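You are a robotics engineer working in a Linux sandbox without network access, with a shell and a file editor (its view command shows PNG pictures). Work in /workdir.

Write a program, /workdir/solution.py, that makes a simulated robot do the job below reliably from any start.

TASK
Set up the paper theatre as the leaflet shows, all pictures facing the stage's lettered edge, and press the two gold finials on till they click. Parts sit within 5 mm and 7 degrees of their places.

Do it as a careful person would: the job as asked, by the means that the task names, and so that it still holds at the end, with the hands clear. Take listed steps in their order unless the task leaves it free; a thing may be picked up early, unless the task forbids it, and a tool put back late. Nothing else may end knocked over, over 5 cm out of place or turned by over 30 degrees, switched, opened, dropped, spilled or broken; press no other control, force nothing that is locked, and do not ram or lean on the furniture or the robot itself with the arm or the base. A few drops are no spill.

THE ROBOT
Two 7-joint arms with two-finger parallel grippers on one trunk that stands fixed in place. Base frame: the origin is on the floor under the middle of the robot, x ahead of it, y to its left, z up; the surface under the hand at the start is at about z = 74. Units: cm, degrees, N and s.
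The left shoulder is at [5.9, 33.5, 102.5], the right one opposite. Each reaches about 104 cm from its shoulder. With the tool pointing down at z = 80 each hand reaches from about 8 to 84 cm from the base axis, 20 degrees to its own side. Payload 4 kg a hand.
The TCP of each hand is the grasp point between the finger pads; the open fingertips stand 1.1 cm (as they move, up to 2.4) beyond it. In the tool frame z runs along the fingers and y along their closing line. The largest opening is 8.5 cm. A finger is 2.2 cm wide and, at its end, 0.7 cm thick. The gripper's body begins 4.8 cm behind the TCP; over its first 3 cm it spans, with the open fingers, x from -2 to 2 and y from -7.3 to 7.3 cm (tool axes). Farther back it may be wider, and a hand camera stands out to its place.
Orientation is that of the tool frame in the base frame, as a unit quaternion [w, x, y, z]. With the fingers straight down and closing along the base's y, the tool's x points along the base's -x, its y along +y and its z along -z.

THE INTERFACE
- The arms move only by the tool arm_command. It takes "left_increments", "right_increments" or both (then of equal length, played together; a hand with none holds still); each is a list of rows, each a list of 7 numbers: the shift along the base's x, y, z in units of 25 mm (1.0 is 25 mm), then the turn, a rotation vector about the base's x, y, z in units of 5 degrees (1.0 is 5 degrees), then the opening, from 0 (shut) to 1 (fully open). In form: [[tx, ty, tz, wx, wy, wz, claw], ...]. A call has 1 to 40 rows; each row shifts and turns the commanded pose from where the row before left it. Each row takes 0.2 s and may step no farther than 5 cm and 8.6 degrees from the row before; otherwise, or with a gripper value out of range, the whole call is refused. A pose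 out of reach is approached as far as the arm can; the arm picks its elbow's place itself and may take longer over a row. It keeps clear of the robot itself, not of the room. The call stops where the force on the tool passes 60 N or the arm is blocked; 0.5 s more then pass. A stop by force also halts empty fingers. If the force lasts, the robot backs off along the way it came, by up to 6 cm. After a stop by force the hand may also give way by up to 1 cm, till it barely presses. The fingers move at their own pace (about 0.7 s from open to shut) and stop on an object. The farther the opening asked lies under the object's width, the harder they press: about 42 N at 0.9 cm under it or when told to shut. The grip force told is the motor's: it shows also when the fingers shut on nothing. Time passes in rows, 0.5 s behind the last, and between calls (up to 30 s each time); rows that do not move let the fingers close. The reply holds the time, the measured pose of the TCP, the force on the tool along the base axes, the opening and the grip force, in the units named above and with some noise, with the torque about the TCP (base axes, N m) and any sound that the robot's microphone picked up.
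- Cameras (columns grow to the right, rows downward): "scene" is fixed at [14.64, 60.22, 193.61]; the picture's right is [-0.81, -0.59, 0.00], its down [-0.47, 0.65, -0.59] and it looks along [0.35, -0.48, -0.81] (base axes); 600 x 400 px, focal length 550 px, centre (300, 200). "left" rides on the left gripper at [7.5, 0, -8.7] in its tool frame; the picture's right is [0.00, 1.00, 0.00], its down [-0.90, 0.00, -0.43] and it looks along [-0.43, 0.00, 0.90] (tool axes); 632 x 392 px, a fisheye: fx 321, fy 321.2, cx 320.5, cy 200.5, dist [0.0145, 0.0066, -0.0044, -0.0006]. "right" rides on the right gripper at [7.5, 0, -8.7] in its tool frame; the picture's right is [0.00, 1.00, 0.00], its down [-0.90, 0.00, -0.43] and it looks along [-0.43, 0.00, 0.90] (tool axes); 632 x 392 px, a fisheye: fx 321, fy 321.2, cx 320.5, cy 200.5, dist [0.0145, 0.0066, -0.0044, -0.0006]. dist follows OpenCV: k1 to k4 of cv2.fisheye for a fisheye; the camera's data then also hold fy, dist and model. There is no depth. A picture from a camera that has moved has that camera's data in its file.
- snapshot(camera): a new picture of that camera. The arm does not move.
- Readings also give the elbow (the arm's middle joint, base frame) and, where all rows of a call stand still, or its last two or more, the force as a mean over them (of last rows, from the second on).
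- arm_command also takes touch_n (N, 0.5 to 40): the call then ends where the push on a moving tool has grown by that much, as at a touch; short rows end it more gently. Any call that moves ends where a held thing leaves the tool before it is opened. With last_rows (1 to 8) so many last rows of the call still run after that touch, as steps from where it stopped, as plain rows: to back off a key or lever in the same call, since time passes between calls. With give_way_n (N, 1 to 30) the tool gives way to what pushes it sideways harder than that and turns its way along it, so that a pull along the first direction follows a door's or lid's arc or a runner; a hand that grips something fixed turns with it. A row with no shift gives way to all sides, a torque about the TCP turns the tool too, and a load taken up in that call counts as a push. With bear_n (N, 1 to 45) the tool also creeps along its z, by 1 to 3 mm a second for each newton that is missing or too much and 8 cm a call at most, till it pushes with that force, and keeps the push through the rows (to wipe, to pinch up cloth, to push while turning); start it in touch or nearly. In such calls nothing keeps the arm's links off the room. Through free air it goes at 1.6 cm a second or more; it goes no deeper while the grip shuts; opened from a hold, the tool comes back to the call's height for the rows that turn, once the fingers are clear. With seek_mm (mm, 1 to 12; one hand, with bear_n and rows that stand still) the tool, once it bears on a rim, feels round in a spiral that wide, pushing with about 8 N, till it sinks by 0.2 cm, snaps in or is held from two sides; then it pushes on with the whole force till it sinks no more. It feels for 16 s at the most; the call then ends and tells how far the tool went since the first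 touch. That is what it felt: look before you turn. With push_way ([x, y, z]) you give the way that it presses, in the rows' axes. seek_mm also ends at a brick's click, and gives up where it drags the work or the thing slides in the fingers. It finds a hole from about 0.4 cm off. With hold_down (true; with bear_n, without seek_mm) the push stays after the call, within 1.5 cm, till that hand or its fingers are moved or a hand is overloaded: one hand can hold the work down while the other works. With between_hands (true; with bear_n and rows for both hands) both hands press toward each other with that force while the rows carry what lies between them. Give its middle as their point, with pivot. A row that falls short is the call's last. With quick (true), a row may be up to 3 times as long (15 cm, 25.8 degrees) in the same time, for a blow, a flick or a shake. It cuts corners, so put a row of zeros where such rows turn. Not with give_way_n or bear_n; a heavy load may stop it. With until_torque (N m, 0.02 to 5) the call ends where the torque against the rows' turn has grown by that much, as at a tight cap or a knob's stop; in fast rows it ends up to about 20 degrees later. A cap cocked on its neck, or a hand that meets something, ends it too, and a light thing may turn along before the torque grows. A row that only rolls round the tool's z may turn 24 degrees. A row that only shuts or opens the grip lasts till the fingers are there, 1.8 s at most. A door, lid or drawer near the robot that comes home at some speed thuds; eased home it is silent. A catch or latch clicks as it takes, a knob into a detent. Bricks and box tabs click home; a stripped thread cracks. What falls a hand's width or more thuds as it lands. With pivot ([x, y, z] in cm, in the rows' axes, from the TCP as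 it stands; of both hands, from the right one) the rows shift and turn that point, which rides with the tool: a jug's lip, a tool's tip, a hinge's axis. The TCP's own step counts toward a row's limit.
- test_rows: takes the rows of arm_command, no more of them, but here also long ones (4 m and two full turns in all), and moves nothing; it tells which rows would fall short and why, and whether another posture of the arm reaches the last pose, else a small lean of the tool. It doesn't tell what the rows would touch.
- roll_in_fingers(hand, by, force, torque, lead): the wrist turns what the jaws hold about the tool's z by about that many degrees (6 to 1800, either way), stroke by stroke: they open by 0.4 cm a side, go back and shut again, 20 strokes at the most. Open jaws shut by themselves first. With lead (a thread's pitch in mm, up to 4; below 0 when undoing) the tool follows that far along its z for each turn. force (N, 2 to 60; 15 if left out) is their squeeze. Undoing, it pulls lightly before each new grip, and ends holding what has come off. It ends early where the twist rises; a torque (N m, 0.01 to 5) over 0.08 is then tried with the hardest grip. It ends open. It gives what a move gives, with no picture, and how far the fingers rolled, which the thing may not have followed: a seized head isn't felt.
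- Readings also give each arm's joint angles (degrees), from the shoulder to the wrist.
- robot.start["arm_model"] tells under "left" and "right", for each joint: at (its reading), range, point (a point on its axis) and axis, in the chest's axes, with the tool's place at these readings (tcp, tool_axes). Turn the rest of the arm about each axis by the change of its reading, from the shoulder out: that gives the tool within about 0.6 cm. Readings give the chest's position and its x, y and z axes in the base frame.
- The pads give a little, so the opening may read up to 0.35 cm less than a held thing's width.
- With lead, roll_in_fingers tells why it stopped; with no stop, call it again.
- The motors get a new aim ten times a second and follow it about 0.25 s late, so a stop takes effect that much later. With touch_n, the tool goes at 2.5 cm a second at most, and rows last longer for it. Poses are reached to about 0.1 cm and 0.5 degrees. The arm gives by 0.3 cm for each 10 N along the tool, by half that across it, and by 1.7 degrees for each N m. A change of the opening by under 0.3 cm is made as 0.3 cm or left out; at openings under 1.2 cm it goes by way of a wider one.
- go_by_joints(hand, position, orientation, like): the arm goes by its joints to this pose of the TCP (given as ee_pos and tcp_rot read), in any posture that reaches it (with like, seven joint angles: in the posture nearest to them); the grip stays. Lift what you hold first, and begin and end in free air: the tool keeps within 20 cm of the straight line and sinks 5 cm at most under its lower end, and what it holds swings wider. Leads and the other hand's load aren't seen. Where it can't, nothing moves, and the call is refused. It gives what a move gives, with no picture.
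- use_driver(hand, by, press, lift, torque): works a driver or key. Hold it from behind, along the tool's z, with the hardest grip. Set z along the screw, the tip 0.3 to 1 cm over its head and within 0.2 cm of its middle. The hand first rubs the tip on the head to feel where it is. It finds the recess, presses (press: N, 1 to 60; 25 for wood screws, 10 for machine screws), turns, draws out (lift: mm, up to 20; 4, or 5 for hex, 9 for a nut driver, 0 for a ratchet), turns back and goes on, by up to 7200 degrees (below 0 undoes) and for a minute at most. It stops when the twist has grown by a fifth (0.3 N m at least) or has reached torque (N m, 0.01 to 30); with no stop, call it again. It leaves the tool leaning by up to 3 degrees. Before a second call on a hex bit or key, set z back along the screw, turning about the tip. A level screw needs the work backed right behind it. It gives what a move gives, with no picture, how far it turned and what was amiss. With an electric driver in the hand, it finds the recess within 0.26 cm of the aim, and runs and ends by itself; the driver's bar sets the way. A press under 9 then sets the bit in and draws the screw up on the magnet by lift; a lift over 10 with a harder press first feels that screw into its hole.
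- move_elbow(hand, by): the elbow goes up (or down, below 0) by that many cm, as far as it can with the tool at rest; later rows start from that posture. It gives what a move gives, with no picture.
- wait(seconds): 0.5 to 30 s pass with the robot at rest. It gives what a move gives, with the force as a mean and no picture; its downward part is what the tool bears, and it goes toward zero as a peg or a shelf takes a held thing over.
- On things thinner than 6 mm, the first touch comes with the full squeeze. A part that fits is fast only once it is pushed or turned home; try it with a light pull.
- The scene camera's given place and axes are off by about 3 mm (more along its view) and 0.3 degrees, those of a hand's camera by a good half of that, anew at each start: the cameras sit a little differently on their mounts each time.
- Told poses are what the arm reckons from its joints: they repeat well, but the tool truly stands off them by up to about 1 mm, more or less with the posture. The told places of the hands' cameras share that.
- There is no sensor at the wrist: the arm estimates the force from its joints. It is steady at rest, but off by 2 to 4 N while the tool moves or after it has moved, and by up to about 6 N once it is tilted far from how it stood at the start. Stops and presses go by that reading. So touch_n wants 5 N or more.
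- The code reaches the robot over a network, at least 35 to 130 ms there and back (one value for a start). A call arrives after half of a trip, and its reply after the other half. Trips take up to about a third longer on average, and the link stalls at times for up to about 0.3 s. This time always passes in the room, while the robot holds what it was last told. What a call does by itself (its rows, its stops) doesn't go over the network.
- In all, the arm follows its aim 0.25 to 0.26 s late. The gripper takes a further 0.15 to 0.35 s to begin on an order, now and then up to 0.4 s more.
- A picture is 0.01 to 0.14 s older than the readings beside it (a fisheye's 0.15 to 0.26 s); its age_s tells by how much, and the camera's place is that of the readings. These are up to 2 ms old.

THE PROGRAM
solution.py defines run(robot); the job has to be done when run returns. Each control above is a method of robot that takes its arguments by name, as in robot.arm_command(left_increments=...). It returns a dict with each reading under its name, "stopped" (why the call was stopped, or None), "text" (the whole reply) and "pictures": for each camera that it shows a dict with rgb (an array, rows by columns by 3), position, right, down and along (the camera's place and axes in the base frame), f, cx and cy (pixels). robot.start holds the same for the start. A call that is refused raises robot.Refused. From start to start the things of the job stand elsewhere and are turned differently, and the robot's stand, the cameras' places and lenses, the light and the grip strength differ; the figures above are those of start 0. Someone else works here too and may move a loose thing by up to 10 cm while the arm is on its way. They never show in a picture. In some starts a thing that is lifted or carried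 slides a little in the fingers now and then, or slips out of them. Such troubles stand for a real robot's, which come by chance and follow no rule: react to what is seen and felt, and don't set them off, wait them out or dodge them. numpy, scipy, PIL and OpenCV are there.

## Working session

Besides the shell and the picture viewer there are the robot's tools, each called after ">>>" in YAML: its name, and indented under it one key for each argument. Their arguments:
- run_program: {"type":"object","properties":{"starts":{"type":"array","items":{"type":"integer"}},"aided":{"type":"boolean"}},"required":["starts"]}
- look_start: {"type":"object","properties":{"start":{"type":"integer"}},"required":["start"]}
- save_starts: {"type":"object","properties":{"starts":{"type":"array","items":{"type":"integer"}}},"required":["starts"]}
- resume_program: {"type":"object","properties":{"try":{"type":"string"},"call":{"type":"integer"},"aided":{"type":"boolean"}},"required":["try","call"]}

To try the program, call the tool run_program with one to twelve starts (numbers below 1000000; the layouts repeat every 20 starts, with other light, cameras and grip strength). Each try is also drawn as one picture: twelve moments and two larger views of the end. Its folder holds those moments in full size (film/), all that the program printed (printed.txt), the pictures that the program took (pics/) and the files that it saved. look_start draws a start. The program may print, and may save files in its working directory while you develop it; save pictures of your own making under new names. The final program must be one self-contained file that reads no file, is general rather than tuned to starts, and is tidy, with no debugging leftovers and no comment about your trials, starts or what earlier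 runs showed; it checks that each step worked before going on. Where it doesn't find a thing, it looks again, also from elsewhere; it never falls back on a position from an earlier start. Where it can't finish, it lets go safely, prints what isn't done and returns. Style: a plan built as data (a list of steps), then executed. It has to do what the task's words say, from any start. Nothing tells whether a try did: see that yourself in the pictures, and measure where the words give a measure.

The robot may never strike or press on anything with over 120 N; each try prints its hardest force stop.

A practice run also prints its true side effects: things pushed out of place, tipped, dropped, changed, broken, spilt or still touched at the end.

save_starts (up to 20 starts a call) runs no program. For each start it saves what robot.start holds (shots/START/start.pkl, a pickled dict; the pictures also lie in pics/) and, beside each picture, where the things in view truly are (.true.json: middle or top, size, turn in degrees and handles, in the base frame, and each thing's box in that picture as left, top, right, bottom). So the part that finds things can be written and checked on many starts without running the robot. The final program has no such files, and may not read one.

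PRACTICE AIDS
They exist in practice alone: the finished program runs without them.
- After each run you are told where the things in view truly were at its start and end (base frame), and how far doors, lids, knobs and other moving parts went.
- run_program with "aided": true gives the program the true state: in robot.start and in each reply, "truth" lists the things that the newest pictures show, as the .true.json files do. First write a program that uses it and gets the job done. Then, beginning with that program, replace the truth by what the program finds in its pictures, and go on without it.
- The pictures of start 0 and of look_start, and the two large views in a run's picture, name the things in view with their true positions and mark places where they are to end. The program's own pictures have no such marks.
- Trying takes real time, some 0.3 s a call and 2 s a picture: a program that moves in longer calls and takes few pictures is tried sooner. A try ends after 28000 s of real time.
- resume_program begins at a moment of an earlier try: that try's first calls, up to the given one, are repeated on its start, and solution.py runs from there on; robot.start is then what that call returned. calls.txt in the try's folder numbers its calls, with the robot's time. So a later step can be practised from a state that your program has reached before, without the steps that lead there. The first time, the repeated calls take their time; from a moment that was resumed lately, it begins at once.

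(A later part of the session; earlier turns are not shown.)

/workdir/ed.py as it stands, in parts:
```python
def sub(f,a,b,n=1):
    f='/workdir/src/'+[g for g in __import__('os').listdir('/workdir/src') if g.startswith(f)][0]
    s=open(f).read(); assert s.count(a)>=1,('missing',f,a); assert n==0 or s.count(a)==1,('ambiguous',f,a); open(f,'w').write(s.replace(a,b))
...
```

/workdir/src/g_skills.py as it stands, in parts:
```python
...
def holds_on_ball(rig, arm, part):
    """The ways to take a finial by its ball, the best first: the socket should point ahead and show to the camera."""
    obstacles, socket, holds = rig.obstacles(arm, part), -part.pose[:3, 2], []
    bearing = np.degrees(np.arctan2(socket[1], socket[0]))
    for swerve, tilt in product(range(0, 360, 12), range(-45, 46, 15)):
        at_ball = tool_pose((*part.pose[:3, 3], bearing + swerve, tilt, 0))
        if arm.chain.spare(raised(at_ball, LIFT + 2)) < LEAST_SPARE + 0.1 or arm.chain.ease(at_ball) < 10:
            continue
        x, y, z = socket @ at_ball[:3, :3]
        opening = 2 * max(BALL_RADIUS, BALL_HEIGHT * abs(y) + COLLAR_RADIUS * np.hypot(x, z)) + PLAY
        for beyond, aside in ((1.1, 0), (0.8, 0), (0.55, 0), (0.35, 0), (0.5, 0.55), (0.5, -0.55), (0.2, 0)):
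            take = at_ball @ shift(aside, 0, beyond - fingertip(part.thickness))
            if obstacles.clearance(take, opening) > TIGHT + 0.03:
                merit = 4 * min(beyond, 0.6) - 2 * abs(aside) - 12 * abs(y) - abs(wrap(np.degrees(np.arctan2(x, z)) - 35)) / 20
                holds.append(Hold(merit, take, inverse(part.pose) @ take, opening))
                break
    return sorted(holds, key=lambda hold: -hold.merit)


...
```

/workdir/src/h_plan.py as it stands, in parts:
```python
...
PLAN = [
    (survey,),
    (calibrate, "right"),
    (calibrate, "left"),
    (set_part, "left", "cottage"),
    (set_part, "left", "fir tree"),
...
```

```bash
cd /workdir && cat src/z_debug.py; cat fake.py; cat both.sh build.sh; cat lib.py; cat ed.py
```

```text
# ================================================================ DEBUG LAYER
import pickle, time, traceback, base64, zlib
np.set_printoptions(precision=2, suppress=True, linewidth=200)
DBG = dict(call=0, t=0.0, snap=0, truth={}, rig=None, step=0)
_logf = open("log.txt", "w")


def log(*a, show=False):
    s = f"[{DBG['call']:3d} {DBG['t']:5.0f}] " + " ".join(str(x) for x in a)
    _logf.write(s + "\n"); _logf.flush()
    if show: print(s)


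def state_of(rig):
    sc = rig.scene
    things = [sc.leaflet, *sc.slabs, *sc.parts.values()]
    return dict(wall=sc.wall, step=DBG['step'], call=DBG['call'],
                things={t.name: (t.base and t.base.name, t.local) for t in things},
                arms={h: dict(tool=a.tool, joints=a.joints, opening=a.opening, asked=a.asked, sent=a.sent, mount=a.mount, camera=a.camera,
                              load=a.load and a.load.name, carried=a.carried) for h, a in rig.arms.items()})


def restore(rig, st, readings=True):
    sc = rig.scene
    things = {t.name: t for t in [sc.leaflet, *sc.slabs, *sc.parts.values()]}
    sc.wall = st['wall']
    for n, (b, l) in st['things'].items():
        things[n].base, things[n].local = things.get(b), l
    for h, d in st['arms'].items():
        for k, v in d.items():
            if readings or k not in ('tool', 'joints', 'opening'):
                setattr(rig.arms[h], k, things.get(v) if k == 'load' else v)


class Spy:
    def __init__(self, robot):
        self.r, self.Refused, self.start = robot, robot.Refused, robot.start
        DBG['first'] = {k: v for k, v in robot.start.items()}
        pickle.dump(DBG['first'], open("first.pkl", "wb"))

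    def __getattr__(self, name):
        def call(**kw):
            rep = getattr(self.r, name)(**kw)
            DBG['call'] += 1
            DBG['t'] = rep.get('time', DBG['t'])
            for t in rep.get('truth', []) if isinstance(rep.get('truth'), list) else (rep.get('truth') or {}).get('things', []):
                DBG['truth'].setdefault(t['name'], {})[DBG['call']] = DBG['truth'].get(t['name'], {}).get(DBG['call'], []) + [t]
            if name == 'snapshot':
                DBG['snap'] += 1
                pic = rep['pictures'][kw['camera']]
                pickle.dump(dict(picture=pic, camera=kw['camera'], state=state_of(DBG['rig']), truth=rep.get('truth')), open(f"s{DBG['call']:04d}.pkl", "wb"))
                log('snapshot', kw['camera'])
            else:
                h = kw.get('hand') or ('left' if 'left_increments' in kw else 'right')
                opts = {k: v for k, v in kw.items() if 'increments' not in k}
                extra = {k: v for k, v in rep.items() if not k.startswith(('left', 'right', 'chest')) and k not in ('time', 'stopped', 'text', 'pictures', 'truth')}
                log(name[:4], h[0], len(kw.get(h + '_increments', [])), opts or '', aim_of(pose_of(rep[h + '_ee_pos'], rep[h + '_tcp_rot'])),
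                    'F', np.array(rep[h + '_wrist_force']).round(1), 'M', np.array(rep[h + '_moment']), 'op', rep[h + '_opening'], rep[h + '_grasp_force'], extra or '',
                    ('STOP ' + rep['stopped']) if rep['stopped'] else '')
                if (extra or rep['stopped'] or 'seek_mm' in opts) and DBG.get('texts', 0) < 40:
                    DBG['texts'] = DBG.get('texts', 0) + 1
                    log('TEXT', repr(rep['text'][:400]))
            return rep
        return call


def true_of(name):
    key = [k for k in DBG['truth'] if name.split()[-1 if 'post' in name or 'finial' in name else 0] in k]
    if not key: return None
    c = max(DBG['truth'][key[0]])
    return [(c, t['centre'], t['yaw'], t['tilt']) for t in DBG['truth'][key[0]][c]]


def overlay(tag, view, edges):
    im = cv2.resize(np.ascontiguousarray(view.lens['rgb'][:, :, ::-1]), None, fx=2, fy=2, interpolation=cv2.INTER_CUBIC)
    if len(edges.points):
        for u in view.project(edges.only(view.sees(edges.points)).points):
            cv2.circle(im, (int(2 * u[0] + 1), int(2 * u[1] + 1)), 1, (255, 255, 0), -1)
    cv2.imwrite(f"o{DBG['call']:04d}_{tag}.jpg", im)


_fit_pose = fit_pose
def fit_pose(edges_of, pose, views, leeway, spans=(0.5, 0.25, 0.1), screens=None):
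    fit = _fit_pose(edges_of, pose, views, leeway, spans, screens)
    import sys
    who = sys._getframe(1).f_code.co_name
    if who not in ('<genexpr>', 'find_slabs', 'find_room', '<listcomp>', 'calibrate'):
        d = inverse(pose) @ fit.pose
        name = getattr(getattr(edges_of, '__self__', None), 'name', 'slab')
        log('fit', who, name, f"share {fit.share:.2f} n {fit.count}", 'moved', d[:3, 3], rotvec(d), 'spread', fit.spread, 'at', fit.pose[:3, 3], round(yaw_of(fit.pose), 1),
            '' if name == 'slab' else true_of(name) or '')
        overlay(name.replace(' ', '_'), views[-1], edges_of(apply(inverse(fit.pose), views[-1].eye)).moved(fit.pose))
    return fit


_fit_mount = fit_mount
def fit_mount(*a):
    mount, fit = _fit_mount(*a)
    log('mount', mount, f"share {fit.share:.2f} n {fit.count}", fit.pose[:3, 3], round(yaw_of(fit.pose), 2), true_of('stage') or '')
    return mount, fit


_Trouble_init = Trouble.__init__
def _tinit(self, *a):
    Exception.__init__(self, *a)
    log('TROUBLE', *a)
Trouble.__init__ = _tinit

_Rig_init = Rig.__init__
def _rinit(self, robot):
    _Rig_init(self, robot)
    DBG['rig'] = self
    if RESUME is not None:
        restore(self, RESUME, readings=False)
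Rig.__init__ = _rinit
RESUME = None


def traced(index, action):
    def step(rig, *arguments):
        DBG['step'] = index
        pickle.dump(state_of(rig), open(f"step{index:02d}_c{DBG['call']:04d}.pkl", "wb"))
        log('STEP', index, action.__name__, *arguments, f'cpu {time.process_time():.0f}')
        return action(rig, *arguments)
    step.__name__, step.__doc__ = action.__name__, action.__doc__
    return step


_run = run
def run(robot):
    first = 0 if RESUME is None else RESUME['step']
    if RESUME is not None:
        DBG['call'] = RESUME['call']
    PLAN[:] = [(traced(i, step[0]), *step[1:]) for i, step in enumerate(PLAN) if i >= first]
    try:
        _run(Spy(robot))
    except Exception:
        log(traceback.format_exc(), show=True)
    log('END', f'cpu {time.process_time():.0f}', show=True)
"""Offline planning test: a kinematic robot, truth instead of vision."""
import sys, glob, pickle, time, traceback
sys.path.insert(0,'/workdir')
from truth import truth
for f in sorted(glob.glob('/workdir/src/[a-h]_*.py')): exec(compile(open(f).read(),f,'exec'))
np.set_printoptions(precision=1,suppress=True,linewidth=200)
WALLS={4:-57,11:-57.5,14:-59,17:-60,3:-61,1:-62,13:-61,7:-61}
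class Fake:
    class Refused(Exception): pass
    def __init__(s,i):
        s.start=pickle.load(open(f'/workdir/shots/{i}/start.pkl','rb')); s.r={k:v for k,v in s.start.items() if k not in('pictures',)}
        s.ch={h:Chain(s.start['arm_model'][h],pose_from_axes(s.start['chest position'],s.start['chest axes'])) for h in HANDS}
        s.P={h:pose_of(s.r[h+'_ee_pos'],s.r[h+'_tcp_rot']) for h in HANDS}; s.q={h:np.radians(s.r[h+'_joint angles']) for h in HANDS}
        s.t=0; s.thick=0.3; s.snaps=0
    def arm_command(s,**kw):
        for h in HANDS:
            rows=kw.get(h+'_increments')
            if rows is None: continue
            assert 1<=len(rows)<=40
            for r in rows:
                r=np.array(r); assert norm(r[:3])<=2 and norm(r[3:6])*5<=8.6 and 0<=r[6]<=1
                P=nudge([0,0,0,*r[3:6]*5])@s.P[h]; P[:3,3]=s.P[h][:3,3]+r[:3]*2.5; s.P[h]=P
                q,_=s.ch[h].follow(s.q[h],P)
                if q is None: print('   !! IK fail',h,aim_of(P))
                else: s.q[h]=q
                s.t+=max(.2,norm(r[:3]) if 'touch_n' in kw else 0)
            if abs(rows[-1][6]*8.5-s.r[h+'_opening'])>.5 and len(rows)==1: s.t+=.8
            s.r[h+'_ee_pos']=list(s.P[h][:3,3]); s.r[h+'_tcp_rot']=list(np.roll(Rotation.from_matrix(s.P[h][:3,:3]).as_quat(),1))
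            s.r[h+'_joint angles']=list(np.degrees(s.q[h])); s.r[h+'_opening']=max(rows[-1][6]*8.5,s.thick)
        s.t+=.6; return dict(s.r)
    def move_elbow(s,hand,by):
        c=s.ch[hand]; q=s.q[hand]; z0=c.forward(q)[1][3,2]
        for _ in range(200):
            tool,pl,ax=c.forward(q)
            if pl[3,2]>=z0+by: break
            J=np.concatenate([np.cross(ax,(tool[:3,3]-pl)/100),ax],1).T; n=np.linalg.svd(J)[2][-1]
            n=n*np.sign(c.forward(q+n*.01)[1][3,2]-pl[3,2]); q2=c.follow(q+n*.03,s.P[hand])[0]
            if c.room(q2)<1: break
            q=q2
        s.q[hand]=q; s.r[hand+'_joint angles']=list(np.degrees(q)); s.t+=2; s.elb=getattr(s,'elb',0)+1; return dict(s.r)
    def snapshot(s,camera): s.snaps+=1; return {'pictures':{camera:s.start['pictures'][camera]}}
def true_scene(scene,i):
    T=truth(i); st=T['stage'][0]; out={scene.stage:placed(*st['centre'][:2],77,st['yaw'])}
    for b,n,o in ((scene.boards[0],'toadstool',(4,-11)),(scene.boards[1],'snail',(-8.5,-8))):
        t=T[n][0]; out[b]=placed(*t['centre'][:2],75.6,t['yaw'])@shift(-o[0],-o[1])
    return out
_room,_fit=find_room,fit_pose
def install(i):
    G=globals()
    G['find_slabs']=lambda scene,views:true_scene(scene,i)
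    def fr(scene,views):
        G['fit_pose']=_fit; _room(scene,views); G['fit_pose']=lambda e,pose,*a,**k:Fit(pose,1,100,None)
        scene.wall=WALLS.get(i,-63)+.5
        if scene.leaflet.pose is None: print('no leaflet')
    G['find_room']=fr
    G['fit_pose']=lambda e,pose,*a,**k:Fit(pose,1,100,None)
    FIN=[]
    for t in truth(i)['finial']:
        b=np.radians(t['yaw']); FIN.append(shift(*t['centre'][:2],(75.6 if t['centre'][2]>76 else 74)+(1.5 if t['tilt']==0 else 1.09))@turn(2,np.random.RandomState(i+len(FIN)+SEED).uniform(0,360))@turn(1,t['tilt']))
    done=set()
    def spot(rig,views):
        for n,p in zip(FINIALS,FIN):
            if n not in done: done.add(n); rig.scene.parts[n].put(p)
    G['spot_finials']=spot
    G['measure_finial']=lambda rig,part,views,m: part.pose if part.pose is not None else rig.arms['right'].tool@rig.arms['right'].carried
    G['log']=lambda *a:None
    G['fit_mount']=lambda e,pose,v,m:(m,Fit(pose,1,100,None))
_shut=shut_on
def shut_on(rig,arm,part,hold):
    rig.robot.thick=part.thickness; _shut(rig,arm,part,hold); rig.robot.info=f"take {aim_of(hold.take)} grip z{hold.grip[2,3]:.1f} spare {arm.chain.spare(hold.take):.1f} room {rig.obstacles(arm).clearance(hold.take,part.thickness+PLAY):.2f}"
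_let=let_go
def let_go(rig,arm,base):
    rig.robot.info+=f" | put {aim_of(arm.tool)} spare {arm.chain.spare(arm.tool):.1f} room {rig.obstacles(arm).clearance(arm.tool,arm.load.thickness+PLAY):.2f} J {np.degrees(arm.joints).round()}"; rig.robot.thick=.3; _let(rig,arm,base)
_lay=lay_down
def lay_down(rig,arm):
    rig.robot.lays=getattr(rig.robot,'lays',0)+1; p=arm.load; a=aim_of(arm.tool); t0=np.degrees(np.arccos((arm.tool@arm.carried)[2,2])); _lay(rig,arm); print("   lay",a,t0.round(),"->",aim_of(arm.tool),np.degrees(np.arccos(p.pose[2,2])).round())
import os
SEED=int(os.environ.get('SEED',0)); FIRST=int(os.environ.get('FIRST',0))
def trial(i,verbose):
    install(i); R=Fake(i); rig=Rig(R); t0=time.time(); bad=[]
    for k,(action,*a) in enumerate(PLAN):
        if 2<k<FIRST:
            if len(a)>1: p=rig.scene.parts[a[1]]; p.put(rig.scene.place_of(p),rig.scene.stage)
            continue
        t=time.time(); R.info=''
        try: action(rig,*a)
        except Trouble as e:
            bad.append(f'{a}: {e}'); print('   TROUBLE',a,e,R.info)
            if len(a)>1:
                rig.arms[a[0]].load=None; p=rig.scene.parts[a[1]]; p.put(rig.scene.place_of(p),rig.scene.stage); R.thick=.3
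        if verbose: print(f'{R.t:5.0f} cpu {time.time()-t:4.1f}',action.__name__[:4],*a,R.info)
    print(f'start {i}: robot {R.t:.0f} s, cpu {time.time()-t0:.0f} s, snaps {R.snaps} elbows {getattr(R,"elb",0)} lays {getattr(R,"lays",0)}',bad,flush=True)
if __name__=='__main__':
    for i in sys.argv[2:]: trial(int(i),sys.argv[1]=='v')
#!/bin/bash
# both.sh v|q : fake planning on all 20 layouts, two processes
cd /workdir; export OMP_NUM_THREADS=1
python3 fake.py $1 0 1 2 3 4 5 6 7 8 9 > tmp/o1.txt 2>&1 &
python3 fake.py $1 10 11 12 13 14 15 16 17 18 19 > tmp/o2.txt 2>&1; wait; cat tmp/o1.txt tmp/o2.txt
#!/bin/bash
# build.sh [extra files...]: joins the sources into solution.py
cd /workdir && cat src/[a-h]_*.py "$@" > solution.py && python3 -m py_compile solution.py
"""Loads the sources for offline tests."""
import sys, glob, pickle, time
sys.path.insert(0,'/workdir')
from truth import truth
for f in sorted(glob.glob('/workdir/src/[a-h]_*.py')): exec(compile(open(f).read(),f,'exec'))
np.set_printoptions(precision=2,suppress=True,linewidth=200)
def load(f): return pickle.load(open(f,'rb'))
def draw(v,edges,im=None,k=2,col=(255,255,0)):
    if im is None: im=cv2.resize(np.ascontiguousarray(v.lens['rgb'][:,:,::-1]),None,fx=k,fy=k,interpolation=cv2.INTER_CUBIC)
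    if edges is not None and len(edges.points):
        e=edges.only(v.sees(edges.points))
        for u in v.project(e.points): cv2.circle(im,(int((u[0]+.5)*k),int((u[1]+.5)*k)),1,col,-1)
    return im
def true_scene(scene,i):
    T=truth(i); st=T['stage'][0]; out={scene.stage:placed(*st['centre'][:2],77,st['yaw'])}
    for b,n,o in ((scene.boards[0],'toadstool',(4,-11)),(scene.boards[1],'snail',(-8.5,-8))):
        t=T[n][0]; out[b]=placed(*t['centre'][:2],75.6,t['yaw'])@shift(-o[0],-o[1])
    return out
class Dummy:
    def __init__(s,i): s.start=load(f'/workdir/shots/{i}/start.pkl')
exec(open('/workdir/src/z_debug.py').read().split("def state_of")[1].split("class Spy")[0].join(["def state_of",""]))
_rigs={}
def snap(run,call):
    """(rig as it was, view, truth) of a saved snapshot"""
    if run not in _rigs:
        class D: start=load(f'/workdir/runs/{run}/first.pkl')
        _rigs[run]=Rig(D)
    rig=_rigs[run]; d=load(f'/workdir/runs/{run}/s{call:04d}.pkl'); restore(rig,d['state'])
    v=rig.view(d['picture'],rig.arms[d['camera']].mount if d['camera']!='scene' else np.zeros(6))
    return rig,v,d['truth']
def calls(run): return sorted(int(f[-8:-4]) for f in glob.glob(f'/workdir/runs/{run}/s[0-9]*.pkl'))
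def ortho(v,c,half,s,up=UP,step=.5,g=.7):
    """picture around point c on the plane facing the eye"""
    from cam import grid,gamma
    d=unit(c-v.eye); ex=unit(np.cross(d,up)); ey=np.cross(ex,d)
    u,w=np.meshgrid(np.arange(-half[0],half[0],1/s),np.arange(half[1],-half[1],-1/s))
    px=v.project(c+u[...,None]*ex+w[...,None]*ey).astype(np.float32)
    im=gamma(cv2.remap(np.ascontiguousarray(v.lens['rgb'][:,:,::-1]),px[...,0],px[...,1],cv2.INTER_CUBIC),g)
    return grid(im,(-half[0],half[0]),(-half[1],half[1]),s,step) if step else im
def sheet(ims,cols,f='/workdir/tmp/a.png'):
    h=max(i.shape[0] for i in ims); w=max(i.shape[1] for i in ims)
    ims=[cv2.copyMakeBorder(i,0,h-i.shape[0],0,w-i.shape[1],0) for i in ims]; ims+=[ims[0]*0]*(-len(ims)%cols)
    cv2.imwrite(f,np.vstack([np.hstack(ims[k:k+cols]) for k in range(0,len(ims),cols)]))
def sub(f,a,b,n=1):
    f='/workdir/src/'+[g for g in __import__('os').listdir('/workdir/src') if g.startswith(f)][0]
    s=open(f).read(); assert s.count(a)>=1,('missing',f,a); assert n==0 or s.count(a)==1,('ambiguous',f,a); open(f,'w').write(s.replace(a,b))
def swap(f,start,end,new):
    """replaces from the text 'start' up to (not including) the text 'end' (None: to the file's end)"""
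    f='/workdir/src/'+[g for g in __import__('os').listdir('/workdir/src') if g.startswith(f)][0]
    s=open(f).read(); assert s.count(start)==1,('start',s.count(start),start); i=s.index(start); j=len(s) if end is None else s.index(end,i+1)
    open(f,'w').write(s[:i]+new+s[j:])
```

```bash
cd /workdir && cat > tmp/e.py <<'EOF'
from ed import *
sub('g',"for beyond, aside in ((1.1, 0), (0.8, 0), (0.55, 0), (0.35, 0), (0.5, 0.55), (0.5, -0.55), (0.2, 0)):","for beyond, aside in ((0.7, 0), (0.5, 0), (0.35, 0), (0.5, 0.55), (0.5, -0.55), (0.2, 0)):")
EOF
PYTHONPATH=$PYTHONPATH:/workdir python3 tmp/e.py && time FIRST=16 ./both.sh v | cut -c1-220 | grep -v -e surv -e cali
```

```text
   91 cpu  3.3 pres right first finial take [  77.7  -31.7   78.3 -162.4  -15.     0. ] grip z0.3 spare 9.1 room 0.28 | put [48.9  6.6 94.5 -4.  80.   0. ] spare 29.4 room 0.76 J [ 79.  51.   9. 109.  96.  70.  20.]
   lay [ 66.3 -51.6  78.8  90.1 -45.   -0. ] 160.0 -> [ 56.2 -28.5  80.3 -60.   30.    0. ] 94.0
   lay [ 57.8 -30.5  80.1 -42.7 -45.    0. ] 94.0 -> [ 57.3 -30.   80.7 -40.  -15.    0. ] 64.0
  190 cpu 10.5 pres right second finial take [ 57.6 -30.3  78.5 -40.  -30.    0. ] grip z1.4 spare 9.6 room 0.48 | put [74.6  4.4 95.6 23.  34.5  0. ] spare 9.7 room 0.54 J [ 11.  55. -46.  60.  58.  49. 142.]
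start 0: robot 190 s, cpu 15 s, snaps 43 elbows 0 lays 2 []
   lay [ 50.4 -26.2  80.3 150.1 -15.   -0. ] 95.0 -> [ 55.2 -33.9  80.4 -40.   -0.    0. ] 80.0
  107 cpu 22.0 pres right first finial take [ 56.2 -34.8  78.1 -40.  -45.    0. ] grip z1.6 spare 4.7 room 0.26 | put [ 74.6  -4.2  95.8 -18.   35.    0. ] spare 8.4 room 0.67 J [ 35.  49.   3.  57.  30.  54. 115.]
  155 cpu  4.1 pres right second finial take [ 71.4 -18.5  76.7 157.  -15.    0. ] grip z0.7 spare 12.5 room 0.28 | put [ 51.1 -11.3  94.9  87.   65.   -0. ] spare 29.0 room 0.32 J [  5.  41.  20. 108. -78.  83. -31.]
start 1: robot 155 s, cpu 27 s, snaps 40 elbows 0 lays 1 []
   lay [ 49.8 -37.2  80.4 157.    0.    0. ] 95.0 -> [ 53.9 -32.   80.4 -40.   15.    0. ] 80.0
  107 cpu 20.7 pres right first finial take [ 55.2 -33.2  78.1 -40.  -45.    0. ] grip z1.6 spare 5.9 room 0.26 | put [ 75.2  -7.8  95.8 -17.   35.    0. ] spare 9.9 room 0.67 J [ 23.  48. -16.  62.  47.  55. 109.]
  155 cpu  3.9 pres right second finial take [  65.1  -24.6   78.4 -161.7    0.     0. ] grip z-0.1 spare 13.2 room 0.48 | put [ 51.4 -15.4  94.1  73.   95.   -0. ] spare 33.7 room 0.30 J [-19.  61.  -2. 116. -89.  94.  
start 2: robot 155 s, cpu 26 s, snaps 40 elbows 0 lays 1 []
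   92 cpu 29.9 pres right first finial take [ 51.3 -22.   78.3  18.3 -15.    0. ] grip z-0.6 spare 18.2 room 0.28 | put [  40.     1.4   93.6  147.  -110.     0. ] spare 18.3 room 0.19 J [  95.   79.   27.   86.   60.   
   lay [ 57.5 -35.   80.6 -11.9 -30.   -0. ] 95.0 -> [ 58.3 -29.5  80.7 -40.  -15.   -0. ] 80.0
   lay [ 59.3 -30.4  80.1 -40.  -45.    0. ] 80.0 -> [ 59.  -30.7  80.1 -60.  -45.   -0. ] 80.0
  182 cpu 37.5 pres right second finial take [ 59.  -30.7  78.1 -60.  -45.    0. ] grip z1.6 spare 7.3 room 0.26 | put [62.5 11.9 95.8 -3.  35.   0. ] spare 10.2 room 0.67 J [ 46.  47.  -7.  63.  41.  55. 107.]
start 3: robot 182 s, cpu 68 s, snaps 43 elbows 1 lays 2 []
  101 cpu  5.9 pres right first finial take [ 52.2 -39.6  78.4 -11.9   0.    0. ] grip z-0.1 spare 26.2 room 0.48 | put [ 51.7  15.1  94.1 -18.   95.    0. ] spare 12.1 room 0.73 J [81. 72. 14. 69. 82. 87. 40.]
  147 cpu  2.6 pres right second finial take [ 62.2 -21.3  78.3  79.9 -30.    0. ] grip z0.8 spare 8.3 room 0.31 | put [77.   5.1 95.  87.  65.   0. ] spare 2.7 room 0.37 J [ 15.  72.  27.  34. -93.  82. -80.]
start 4: robot 147 s, cpu 9 s, snaps 37 elbows 0 lays 0 []
   lay [ 71.7 -27.2  80.3  79.9 -30.   -0. ] 95.0 -> [ 58.9 -30.8  80.6 -40.  -15.    0. ] 80.0
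   lay [ 59.2 -31.1  80.4 -40.  -30.    0. ] 80.0 -> [ 59.2 -31.1  80.4 -40.  -30.    0. ] 80.0
   lay [ 59.2 -31.1  80.4 -40.  -30.    0. ] 80.0 -> [ 59.2 -31.1  80.4 -40.  -30.    0. ] 80.0
   lay [ 59.2 -31.1  80.4 -40.  -30.    0. ] 80.0 -> [ 59.2 -31.1  80.4 -40.  -30.    0. ] 80.0
  141 cpu 21.8 pres right first finial take [ 59.2 -31.1  78.4 -40.  -30.    0. ] grip z1.2 spare 7.6 room 0.37 | put [ 59.2 -31.1  78.4 -40.  -30.    0. ] spare 7.6 room 0.37 J [-25.  75. -53.  53.  29.  90. 126.]
  185 cpu 20.1 pres right second finial take [ 62.1 -35.5  78.3 -38.6 -30.    0. ] grip z0.8 spare 3.9 room 0.31 | put [ 44.6 -11.1  95.  -42.   65.    0. ] spare 28.3 room 0.40 J [ 45.  46. -33. 106.  72.  98.  24.]
start 5: robot 185 s, cpu 43 s, snaps 36 elbows 0 lays 4 []
   94 cpu  3.6 pres right first finial take [ 59.9 -21.7  78.3 -38.6 -30.    0. ] grip z0.8 spare 7.3 room 0.31 | put [ 64.3  13.1  95.  -10.   65.    0. ] spare 13.2 room 0.37 J [61. 55.  5. 72. 77. 56. 62.]
  143 cpu  1.9 pres right second finial take [ 66.5 -46.2  78.3  27.5 -15.    0. ] grip z0.3 spare 5.0 room 0.28 | put [ 67.9 -13.7  94.5  80.   80.    0. ] spare 15.8 room 0.62 J [-10.  60.   2.  78. -84.  84. -42.]
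start 6: robot 143 s, cpu 6 s, snaps 37 elbows 0 lays 0 []
   lay [ 74.4 -46.6  79.1  87.5 -15.    0. ] 128.0 -> [ 57.2 -30.4  80.3  40.   30.   -0. ] 99.0
  128 cpu 11.4 pres right first finial take [ 59.1 -29.6  78.4  -3.7 -30.    0. ] grip z0.6 spare 4.7 room 0.35 | put [ 53.6 -14.9  94.8  74.7  69.   -0. ] spare 32.3 room 0.73 J [ -5.  41.  13. 114. -85.  78. -26.]
  179 cpu  4.5 pres right second finial take [ 53.8 -27.4  78.1 -45.6 -45.    0. ] grip z1.3 spare 9.5 room 0.31 | put [ 55.6  12.1  95.5 -22.   50.    0. ] spare 11.1 room 0.58 J [ 53.  53. -22.  65.  70.  79.  67.]
start 7: robot 179 s, cpu 17 s, snaps 40 elbows 0 lays 1 []
   lay [ 49.9 -46.8  80.3 -45.6 -15.    0. ] 92.0 -> [ 55.4 -30.9  80.5 -40.   -0.    0. ] 77.0
  108 cpu  5.5 pres right first finial take [ 56.1 -31.4  78.3 -40.  -30.    0. ] grip z1.2 spare 10.8 room 0.26 | put [ 73.1 -13.4  95.4  93.   47.   -0. ] spare 3.6 room 0.33 J [ -3.  63.  -2.  37. -45.  87. -79.]
  156 cpu  5.4 pres right second finial take [ 59.8 -19.3  77.  108.   30.    0. ] grip z1.5 spare 14.7 room 0.39 | put [ 47.7  -6.8  95.7 -12.7  30.   -0. ] spare 28.5 room 0.85 J [ 21.  26. -37. 106.  56.  55.  79.]
start 8: robot 156 s, cpu 12 s, snaps 40 elbows 0 lays 1 []
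no leaflet
   lay [ 70.5 -24.   80.4   3.7  -0.    0. ] 95.0 -> [ 57.  -32.1  80.4 -40.   15.   -0. ] 80.0
  111 cpu 23.5 pres right first finial take [ 58.3 -33.2  78.1 -40.  -45.    0. ] grip z1.6 spare 2.8 room 0.26 | put [73.6 -4.1 95.8 58.  35.  -0. ] spare 10.5 room 0.67 J [  19.   46.   12.   64.  -43.   52. -112.]
  158 cpu 12.3 pres right second finial take [ 49.7 -27.9  78.3 -82.3 -15.    0. ] grip z0.3 spare 28.1 room 0.28 | put [ 50.7 -14.   94.5 -32.   80.    0. ] spare 33.0 room 0.28 J [ 42.  53. -28. 115.  91. 102.  14.]
start 9: robot 158 s, cpu 37 s, snaps 40 elbows 0 lays 1 []
no leaflet
   lay [ 74.8 -32.4  80.3 -82.3 -30.    0. ] 95.0 -> [ 53.5 -30.3  80.6 -40.  -15.    0. ] 80.0
  107 cpu 13.4 pres right first finial take [ 53.9 -30.6  78.4 140.   30.    0. ] grip z1.2 spare 13.2 room 0.37 | put [ 71.4  -9.8  95.4 166.  -50.   -0. ] spare 20.2 room 0.58 J [ 62.  47.  49.  90.   6.  18. -55.]
  159 cpu  4.2 pres right second finial take [ 55.8 -30.3  78.3  64.9 -30.    0. ] grip z0.8 spare 14.4 room 0.31 | put [ 46.3  -9.7  95.  -29.   65.    0. ] spare 32.5 room 0.49 J [ 47.  41. -29. 114.  80.  88.  25.]
start 10: robot 159 s, cpu 18 s, snaps 40 elbows 0 lays 1 []
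   89 cpu  2.4 pres right first finial take [ 69.5 -18.2  78.3  64.9 -15.    0. ] grip z0.3 spare 2.5 room 0.28 | put [ 58.5 -11.7  94.5  89.   80.    0. ] spare 20.6 room 0.76 J [-12.  56.  -3.  89. -75.  85. -34.]
  143 cpu  6.5 pres right second finial take [ 62.1 -20.7  78.3  55.5 -30.    0. ] grip z0.8 spare 3.5 room 0.31 | put [ 57.3  15.4  95.  -16.   65.    0. ] spare 11.6 room 0.37 J [ 61.  57. -11.  67.  80.  76.  59.]
start 11: robot 143 s, cpu 10 s, snaps 37 elbows 0 lays 0 []
   lay [ 60.3 -31.   80.3  55.5 -30.    0. ] 95.0 -> [ 57.2 -32.3  80.6 -40.  -15.    0. ] 80.0
  114 cpu 28.5 pres right first finial take [ 57.9 -32.9  78.1 -40.  -45.    0. ] grip z1.6 spare 3.4 room 0.26 | put [ 69.6  -6.2  95.8 -22.   35.    0. ] spare 12.4 room 0.67 J [ 38.  43.   5.  70.  33.  52. 106.]
  155 cpu  1.9 pres right second finial take [ 71.1 -28.4  78.1 -80.  -45.    0. ] grip z1.3 spare 2.6 room 0.31 | put [ 44.8  -8.9  95.5 -52.   50.    0. ] spare 22.1 room 0.64 J [59. 37. -2. 94. 47. 79. 45.]
start 12: robot 155 s, cpu 31 s, snaps 40 elbows 0 lays 1 []
   lay [ 60.1 -17.7  78.7 -80.  -30.    0. ] 90.0 -> [ 55.1 -32.   80.4 -40.  -30.   -0. ] 90.0
  107 cpu 20.8 pres right first finial take [ 55.4 -32.3  78.1 -40.  -45.    0. ] grip z1.3 spare 5.8 room 0.25 | put [ 77.3  -4.5  95.6 -19.   45.    0. ] spare 9.4 room 0.21 J [ 23.  54. -30.  60.  73.  62.  91.]
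  155 cpu 24.5 pres right second finial take [  64.4  -27.6   78.3 -175.   -15.     0. ] grip z0.3 spare 22.3 room 0.28 | put [ 52.4  -9.1  94.5 -19.   80.    0. ] spare 34.8 room 0.45 J [ 52.  49. -14. 119.  99.  88.  1
start 13: robot 155 s, cpu 46 s, snaps 40 elbows 0 lays 1 []
   85 cpu 16.2 pres right first finial take [ 58.4 -28.6  78.3   5.   15.    0. ] grip z0.3 spare 28.5 room 0.28 | put [ 55.4 -12.   94.5 -72.  -80.    0. ] spare 14.1 room 0.62 J [-25.  68. -36.  72. -40.  83. 126.]
   lay [ 86.9 -35.1  79.  -30.4  30.    0. ] 90.0 -> [ 56.5 -26.9  80.7 -40.   30.   -0. ] 90.0
  150 cpu  7.0 pres right second finial take [ 57.4 -28.4  78.1 -64.  -45.    0. ] grip z1.3 spare 10.8 room 0.25 | put [ 52.3  14.9  95.6 -12.   45.    0. ] spare 13.2 room 0.45 J [71. 46. 12. 72. 42. 57. 83.]
start 14: robot 150 s, cpu 24 s, snaps 40 elbows 0 lays 1 []
   87 cpu 18.2 pres right first finial take [ 78.9 -37.3  78.3 -54.4  15.    0. ] grip z-0.6 spare 4.7 room 0.28 | put [ 48.   -0.1  93.6  -6.  110.    0. ] spare 30.2 room 0.40 J [ 76.  74.   8. 111.  99. 103.  -6.]
   lay [ 52.  -36.   80.1  80.4 -45.    0. ] 95.0 -> [ 59.  -35.9  80.5 -40.  -30.   -0. ] 80.0
   lay [ 58.9 -35.9  80.4 -40.  -30.    0. ] 80.0 -> [ 58.9 -35.9  80.4 -40.  -30.    0. ] 80.0
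   lay [ 58.9 -35.9  80.4 -40.  -30.    0. ] 80.0 -> [ 58.9 -35.9  80.4 -40.  -30.    0. ] 80.0
   lay [ 58.9 -35.9  80.4 -40.  -30.    0. ] 80.0 -> [ 58.9 -35.9  80.4 -40.  -30.    0. ] 80.0
  181 cpu 20.7 pres right second finial take [ 58.9 -35.9  78.4 -40.  -30.    0. ] grip z1.2 spare 7.3 room 0.37 | put [ 58.9 -35.9  78.4 -40.  -30.    0. ] spare 7.3 room 0.37 J [-18.  67. -17.  52.  -0.  88. 147.]
start 15: robot 181 s, cpu 40 s, snaps 36 elbows 0 lays 4 []
   89 cpu 19.2 pres right first finial take [ 64.6 -22.8  78.3  80.4 -15.    0. ] grip z0.3 spare 10.3 room 0.28 | put [ 53.6 -16.7  94.5  92.   80.    0. ] spare 22.7 room 0.76 J [ -6.  55.  16.  94. -76. 101. -26.]
  137 cpu  4.9 pres right second finial take [ 48.9 -23.7  78.3 106.1 -30.    0. ] grip z0.8 spare 27.4 room 0.31 | put [ 51.   10.3  95.  -13.   65.    0. ] spare 20.0 room 0.37 J [66. 48. -6. 89. 80. 71. 47.]
start 16: robot 137 s, cpu 25 s, snaps 37 elbows 0 lays 0 []
   lay [ 66.  -23.6  80.3 106.1 -30.    0. ] 95.0 -> [ 54.8 -31.5  80.6 -40.  -15.   -0. ] 80.0
  122 cpu  5.5 pres right first finial take [ 55.2 -31.8  78.4 140.   30.    0. ] grip z1.2 spare 11.6 room 0.37 | put [ 74.   -7.2  95.4 174.  -50.   -0. ] spare 18.8 room 0.87 J [ 52.  44.  35.  87.  27.  15. -65.]
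  166 cpu 21.9 pres right second finial take [  67.4  -44.1   78.4 -125.9    0.     0. ] grip z-0.1 spare 10.6 room 0.48 | put [48.9 -4.5 94.1 -6.  95.   0. ] spare 37.3 room 0.73 J [ 61.  62. -10. 124. 107. 105.  -3.]
start 17: robot 166 s, cpu 28 s, snaps 40 elbows 0 lays 1 []
   87 cpu 11.9 pres right first finial take [  46.7  -29.4   77.  -125.9    0.     0. ] grip z0.9 spare 32.2 room 0.51 | put [ 65.2 -15.7  95.1  89.   80.   -0. ] spare 13.4 room 0.46 J [  0.  64.  26.  72. -92. 107. -44
  136 cpu 12.1 pres right second finial take [ 56.9 -29.3  78.3  35.1 -15.    0. ] grip z0.3 spare 15.1 room 0.28 | put [ 39.8  -6.1  94.5 -31.   80.    0. ] spare 29.7 room 0.62 J [ 86.  50.   9. 110.  64.  82.  22.]
start 18: robot 136 s, cpu 25 s, snaps 37 elbows 0 lays 0 []
no leaflet
   91 cpu  3.6 pres right first finial take [ 56.3 -28.3  78.3  35.1 -30.    0. ] grip z0.8 spare 8.7 room 0.31 | put [ 52.9 -15.7  95.   84.   65.    0. ] spare 27.8 room 0.83 J [ -2.  42.  17. 105. -75.  84. -32.]
  134 cpu 10.7 pres right second finial take [ 66.1 -39.   78.3  31.7  30.    0. ] grip z0.8 spare 24.4 room 0.31 | put [ 54.1  11.5  95.  159.  -65.   -0. ] spare 14.0 room 0.37 J [  83.   56.   30.   75.   49.   60. -1
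start 19: robot 134 s, cpu 15 s, snaps 37 elbows 0 lays 0 []
real	4m24.939s
user	8m41.822s
sys	0m1.089s
```

```bash
cd /workdir && cat > tmp/short.py <<'EOF'
PLAN[:] = PLAN[:2] + PLAN[12:]
EOF
./build.sh src/z_debug.py tmp/short.py
```

```text
(no output)
```

>>> run_program:
  starts: [6,11,16,8]
  aided: true

```text
start 6: the program ran to its end; ended at 298 s after 145 calls; force stops 0; side effects: th knob0 is still touched; picture: runs/009_start6/film.png
truly, at the start (base frame, cm): theatre stage middle [59.3, -0.3, 75.5], turned 95.0 degrees; sky backdrop cut-out middle [78.9, 34.3, 82.6], turned -91.0 degrees; apple tree cut-out middle [72.7, -25.4, 80.7], turned -91.0 degrees; cottage cut-out middle [70.9, 27.9, 79.5], turned -91.0 degrees; fir tree cut-out middle [71.0, 38.9, 80.8], turned -91.0 degrees; pink flower cut-out middle [64.3, -25.3, 78.9], turned -91.0 degrees; sunflower cut-out middle [64.0, 37.5, 78.9], turned -91.0 degrees; tulip cut-out middle [63.8, 27.0, 78.8], turned -91.0 degrees; toadstool cut-out middle [56.9, 30.6, 77.2], turned -91.0 degrees; snail cut-out middle [55.8, -25.2, 77.1], turned -91.0 degrees; theatre post middle [74.2, -34.4, 83.9], turned -91.0 degrees; theatre post middle [67.3, -34.3, 83.9], turned -91.0 degrees; theatre arch middle [63.7, -42.1, 79.1], turned 179.0 degrees; gold finial middle [59.2, -21.1, 76.6], turned -159.0 degrees; gold finial middle [66.1, -46.4, 76.6], turned -143.0 degrees; arch parts board middle [63.8, -33.8, 75.4], turned -91.0 degrees
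truly, at the end (base frame, cm): theatre stage middle [59.3, -0.3, 75.5], turned 95.0 degrees; sky backdrop cut-out middle [78.9, 34.3, 82.6], turned -91.0 degrees; apple tree cut-out middle [72.7, -25.4, 80.7], turned -91.0 degrees; cottage cut-out middle [70.9, 27.9, 79.5], turned -91.0 degrees; fir tree cut-out middle [71.0, 38.9, 80.8], turned -91.0 degrees; pink flower cut-out middle [64.3, -25.3, 78.9], turned -91.0 degrees; sunflower cut-out middle [64.0, 37.5, 78.9], turned -91.0 degrees; tulip cut-out middle [63.8, 27.0, 78.8], turned -91.0 degrees; toadstool cut-out middle [56.9, 30.6, 77.2], turned -91.0 degrees; snail cut-out middle [55.8, -25.2, 77.1], turned -91.0 degrees; theatre post middle [68.2, -12.0, 84.3], turned -88.0 degrees; theatre post middle [66.0, 12.8, 84.3], turned -125.0 degrees; theatre arch middle [67.1, 0.4, 93.9], turned 95.0 degrees; gold finial middle [65.8, 12.6, 95.7], turned 159.0 degrees; gold finial middle [66.1, -46.4, 76.6], turned -143.0 degrees; slotted scenery board middle [67.9, 34.4, 74.8], turned -91.0 degrees
the second post doesn't stand in its place
the first finial isn't to be seen in the fingers
the first finial isn't to be seen in the fingers
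the first finial isn't to be seen in the fingers
the first finial isn't to be seen in the fingers
[145   297] END cpu 43

start 11: the program ran to its end; ended at 223 s after 105 calls; force stops 0; side effects: none; picture: runs/009_start11/film.png
truly, at the start (base frame, cm): theatre stage middle [66.6, 2.3, 75.5], turned -91.0 degrees; sky backdrop cut-out middle [75.3, 37.3, 82.6], turned -94.0 degrees; apple tree cut-out middle [73.1, -20.8, 80.7], turned -89.0 degrees; cottage cut-out middle [66.9, 31.3, 79.5], turned -94.0 degrees; fir tree cut-out middle [67.6, 42.3, 80.8], turned -94.0 degrees; pink flower cut-out middle [64.7, -20.9, 78.9], turned -89.0 degrees; sunflower cut-out middle [60.5, 41.3, 78.9], turned -94.0 degrees; tulip cut-out middle [59.8, 30.8, 78.8], turned -94.0 degrees; toadstool cut-out middle [53.1, 34.8, 77.2], turned -94.0 degrees; snail cut-out middle [56.2, -21.0, 77.1], turned -89.0 degrees; theatre post middle [74.8, -29.8, 83.9], turned -89.0 degrees; theatre post middle [67.8, -29.9, 83.9], turned -89.0 degrees; theatre arch middle [64.4, -37.7, 79.1], turned -179.0 degrees; gold finial middle [69.3, -18.6, 76.6], turned 75.0 degrees; gold finial middle [61.6, -21.5, 76.6], turned 42.0 degrees; arch parts board middle [64.3, -29.4, 75.4], turned -89.0 degrees
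truly, at the end (base frame, cm): theatre stage middle [66.6, 2.3, 75.5], turned -91.0 degrees; sky backdrop cut-out middle [75.3, 37.3, 82.6], turned -94.0 degrees; apple tree cut-out middle [73.0, -20.8, 80.7], turned -89.0 degrees; cottage cut-out middle [66.8, 31.4, 79.5], turned -94.0 degrees; fir tree cut-out middle [67.6, 42.3, 80.8], turned -94.0 degrees; pink flower cut-out middle [64.7, -20.9, 78.9], turned -89.0 degrees; sunflower cut-out middle [60.5, 41.3, 78.9], turned -94.0 degrees; tulip cut-out middle [59.8, 30.8, 78.8], turned -94.0 degrees; toadstool cut-out middle [53.1, 34.8, 77.2], turned -94.0 degrees; snail cut-out middle [56.2, -21.0, 77.1], turned -89.0 degrees; theatre post middle [64.5, 21.7, 77.0], turned -41.0 degrees; theatre post middle [58.6, -10.1, 84.3], turned -92.0 degrees; theatre arch middle [64.4, -37.7, 79.1], turned -179.0 degrees; gold finial middle [69.3, -18.5, 76.6], turned 75.0 degrees; gold finial middle [61.6, -21.5, 76.6], turned 42.0 degrees; slotted scenery board middle [64.3, 38.0, 74.8], turned -94.0 degrees
the second post doesn't stand in its place
the second post doesn't stand in its place
the second post doesn't stand in its place
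the second post doesn't stand in its place
[105   223] END cpu 25

start 16: the program ran to its end; ended at 257 s after 120 calls; force stops 0; side effects: th knob1 is still touched; picture: runs/009_start16/film.png
truly, at the start (base frame, cm): theatre stage middle [61.0, -2.3, 75.5], turned -88.0 degrees; sky backdrop cut-out middle [72.7, 33.1, 82.6], turned -91.0 degrees; apple tree cut-out middle [69.3, -25.1, 80.7], turned -80.0 degrees; cottage cut-out middle [64.6, 26.8, 79.5], turned -91.0 degrees; fir tree cut-out middle [64.8, 37.8, 80.8], turned -91.0 degrees; pink flower cut-out middle [61.1, -26.5, 78.9], turned -80.0 degrees; sunflower cut-out middle [57.8, 36.4, 78.9], turned -91.0 degrees; tulip cut-out middle [57.6, 25.9, 78.8], turned -91.0 degrees; toadstool cut-out middle [50.7, 29.5, 77.2], turned -91.0 degrees; snail cut-out middle [52.8, -27.9, 77.1], turned -80.0 degrees; theatre post middle [72.5, -33.7, 83.9], turned -80.0 degrees; theatre post middle [65.6, -34.8, 83.9], turned -80.0 degrees; theatre arch middle [63.5, -43.1, 79.1], turned -170.0 degrees; gold finial middle [64.5, -23.2, 76.6], turned 77.0 degrees; gold finial middle [49.2, -24.6, 76.6], turned 157.0 degrees; arch parts board middle [62.1, -34.9, 75.4], turned -80.0 degrees
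truly, at the end (base frame, cm): theatre stage middle [61.0, -2.3, 75.5], turned -88.0 degrees; sky backdrop cut-out middle [72.7, 33.1, 82.6], turned -91.0 degrees; apple tree cut-out middle [69.3, -25.1, 80.7], turned -80.0 degrees; cottage cut-out middle [64.6, 26.8, 79.5], turned -91.0 degrees; fir tree cut-out middle [64.8, 37.8, 80.8], turned -91.0 degrees; pink flower cut-out middle [61.1, -26.5, 78.9], turned -80.0 degrees; sunflower cut-out middle [57.8, 36.4, 78.9], turned -91.0 degrees; tulip cut-out middle [57.6, 25.9, 78.8], turned -91.0 degrees; toadstool cut-out middle [50.7, 29.5, 77.2], turned -91.0 degrees; snail cut-out middle [52.7, -27.9, 77.1], turned -80.0 degrees; theatre post middle [52.7, 9.9, 84.3], turned -89.0 degrees; theatre post middle [53.6, -15.1, 84.3], turned -89.0 degrees; theatre arch middle [53.2, -2.6, 93.9], turned -88.0 degrees; gold finial middle [64.5, -23.2, 76.6], turned 77.0 degrees; gold finial middle [53.8, -15.7, 97.2], turned 156.0 degrees; arch parts board middle [62.1, -34.9, 75.4], turned -80.0 degrees
the fingers missed the first finial
the first finial isn't to be seen in the fingers
the first finial isn't to be seen in the fingers
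the first finial isn't to be seen in the fingers
[120   257] END cpu 54

start 8: the program ran to its end; ended at 239 s after 123 calls; force stops 0; side effects: th knob1 is still touched; picture: runs/009_start8/film.png
truly, at the start (base frame, cm): theatre stage middle [62.4, -1.9, 75.5], turned -12.0 degrees; sky backdrop cut-out middle [76.1, 33.2, 82.6], turned -91.0 degrees; apple tree cut-out middle [71.6, -26.6, 80.7], turned -94.0 degrees; cottage cut-out middle [68.0, 26.8, 79.5], turned -91.0 degrees; fir tree cut-out middle [68.2, 37.8, 80.8], turned -91.0 degrees; pink flower cut-out middle [63.3, -25.9, 78.9], turned -94.0 degrees; sunflower cut-out middle [61.2, 36.5, 78.9], turned -91.0 degrees; tulip cut-out middle [61.0, 26.0, 78.8], turned -91.0 degrees; toadstool cut-out middle [54.0, 29.6, 77.2], turned -91.0 degrees; snail cut-out middle [54.8, -25.3, 77.1], turned -94.0 degrees; theatre post middle [72.5, -35.7, 83.9], turned -94.0 degrees; theatre post middle [65.6, -35.2, 83.9], turned -94.0 degrees; theatre arch middle [61.5, -42.7, 79.1], turned 176.0 degrees; gold finial middle [49.6, -46.5, 76.7], turned -117.0 degrees; gold finial middle [59.5, -18.5, 75.3], turned 98.0 degrees; arch parts board middle [62.1, -34.4, 75.4], turned -94.0 degrees
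truly, at the end (base frame, cm): theatre stage middle [62.4, -1.9, 75.5], turned -12.0 degrees; sky backdrop cut-out middle [76.1, 33.2, 82.6], turned -91.0 degrees; apple tree cut-out middle [71.5, -26.6, 80.7], turned -94.0 degrees; cottage cut-out middle [68.0, 26.8, 79.5], turned -91.0 degrees; fir tree cut-out middle [68.2, 37.8, 80.8], turned -91.0 degrees; pink flower cut-out middle [63.3, -25.9, 78.9], turned -94.0 degrees; sunflower cut-out middle [61.2, 36.5, 78.9], turned -91.0 degrees; tulip cut-out middle [61.0, 26.0, 78.8], turned -91.0 degrees; toadstool cut-out middle [54.0, 29.6, 77.2], turned -91.0 degrees; snail cut-out middle [54.8, -25.3, 77.1], turned -94.0 degrees; theatre post middle [48.5, -7.0, 84.3], turned -113.0 degrees; theatre post middle [73.0, -12.1, 84.3], turned -93.0 degrees; theatre arch middle [60.7, -9.6, 93.9], turned -12.0 degrees; gold finial middle [49.6, -46.3, 76.6], turned -135.0 degrees; gold finial middle [72.5, -12.7, 96.0], turned 27.0 degrees; paper theatre leaflet middle [93.7, -3.3, 87.3], turned -92.0 degrees
the first post isn't where it was seen
the first post isn't where it was seen
the first finial isn't to be seen in the fingers
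the first finial isn't to be seen in the fingers
[123   239] END cpu 26
```

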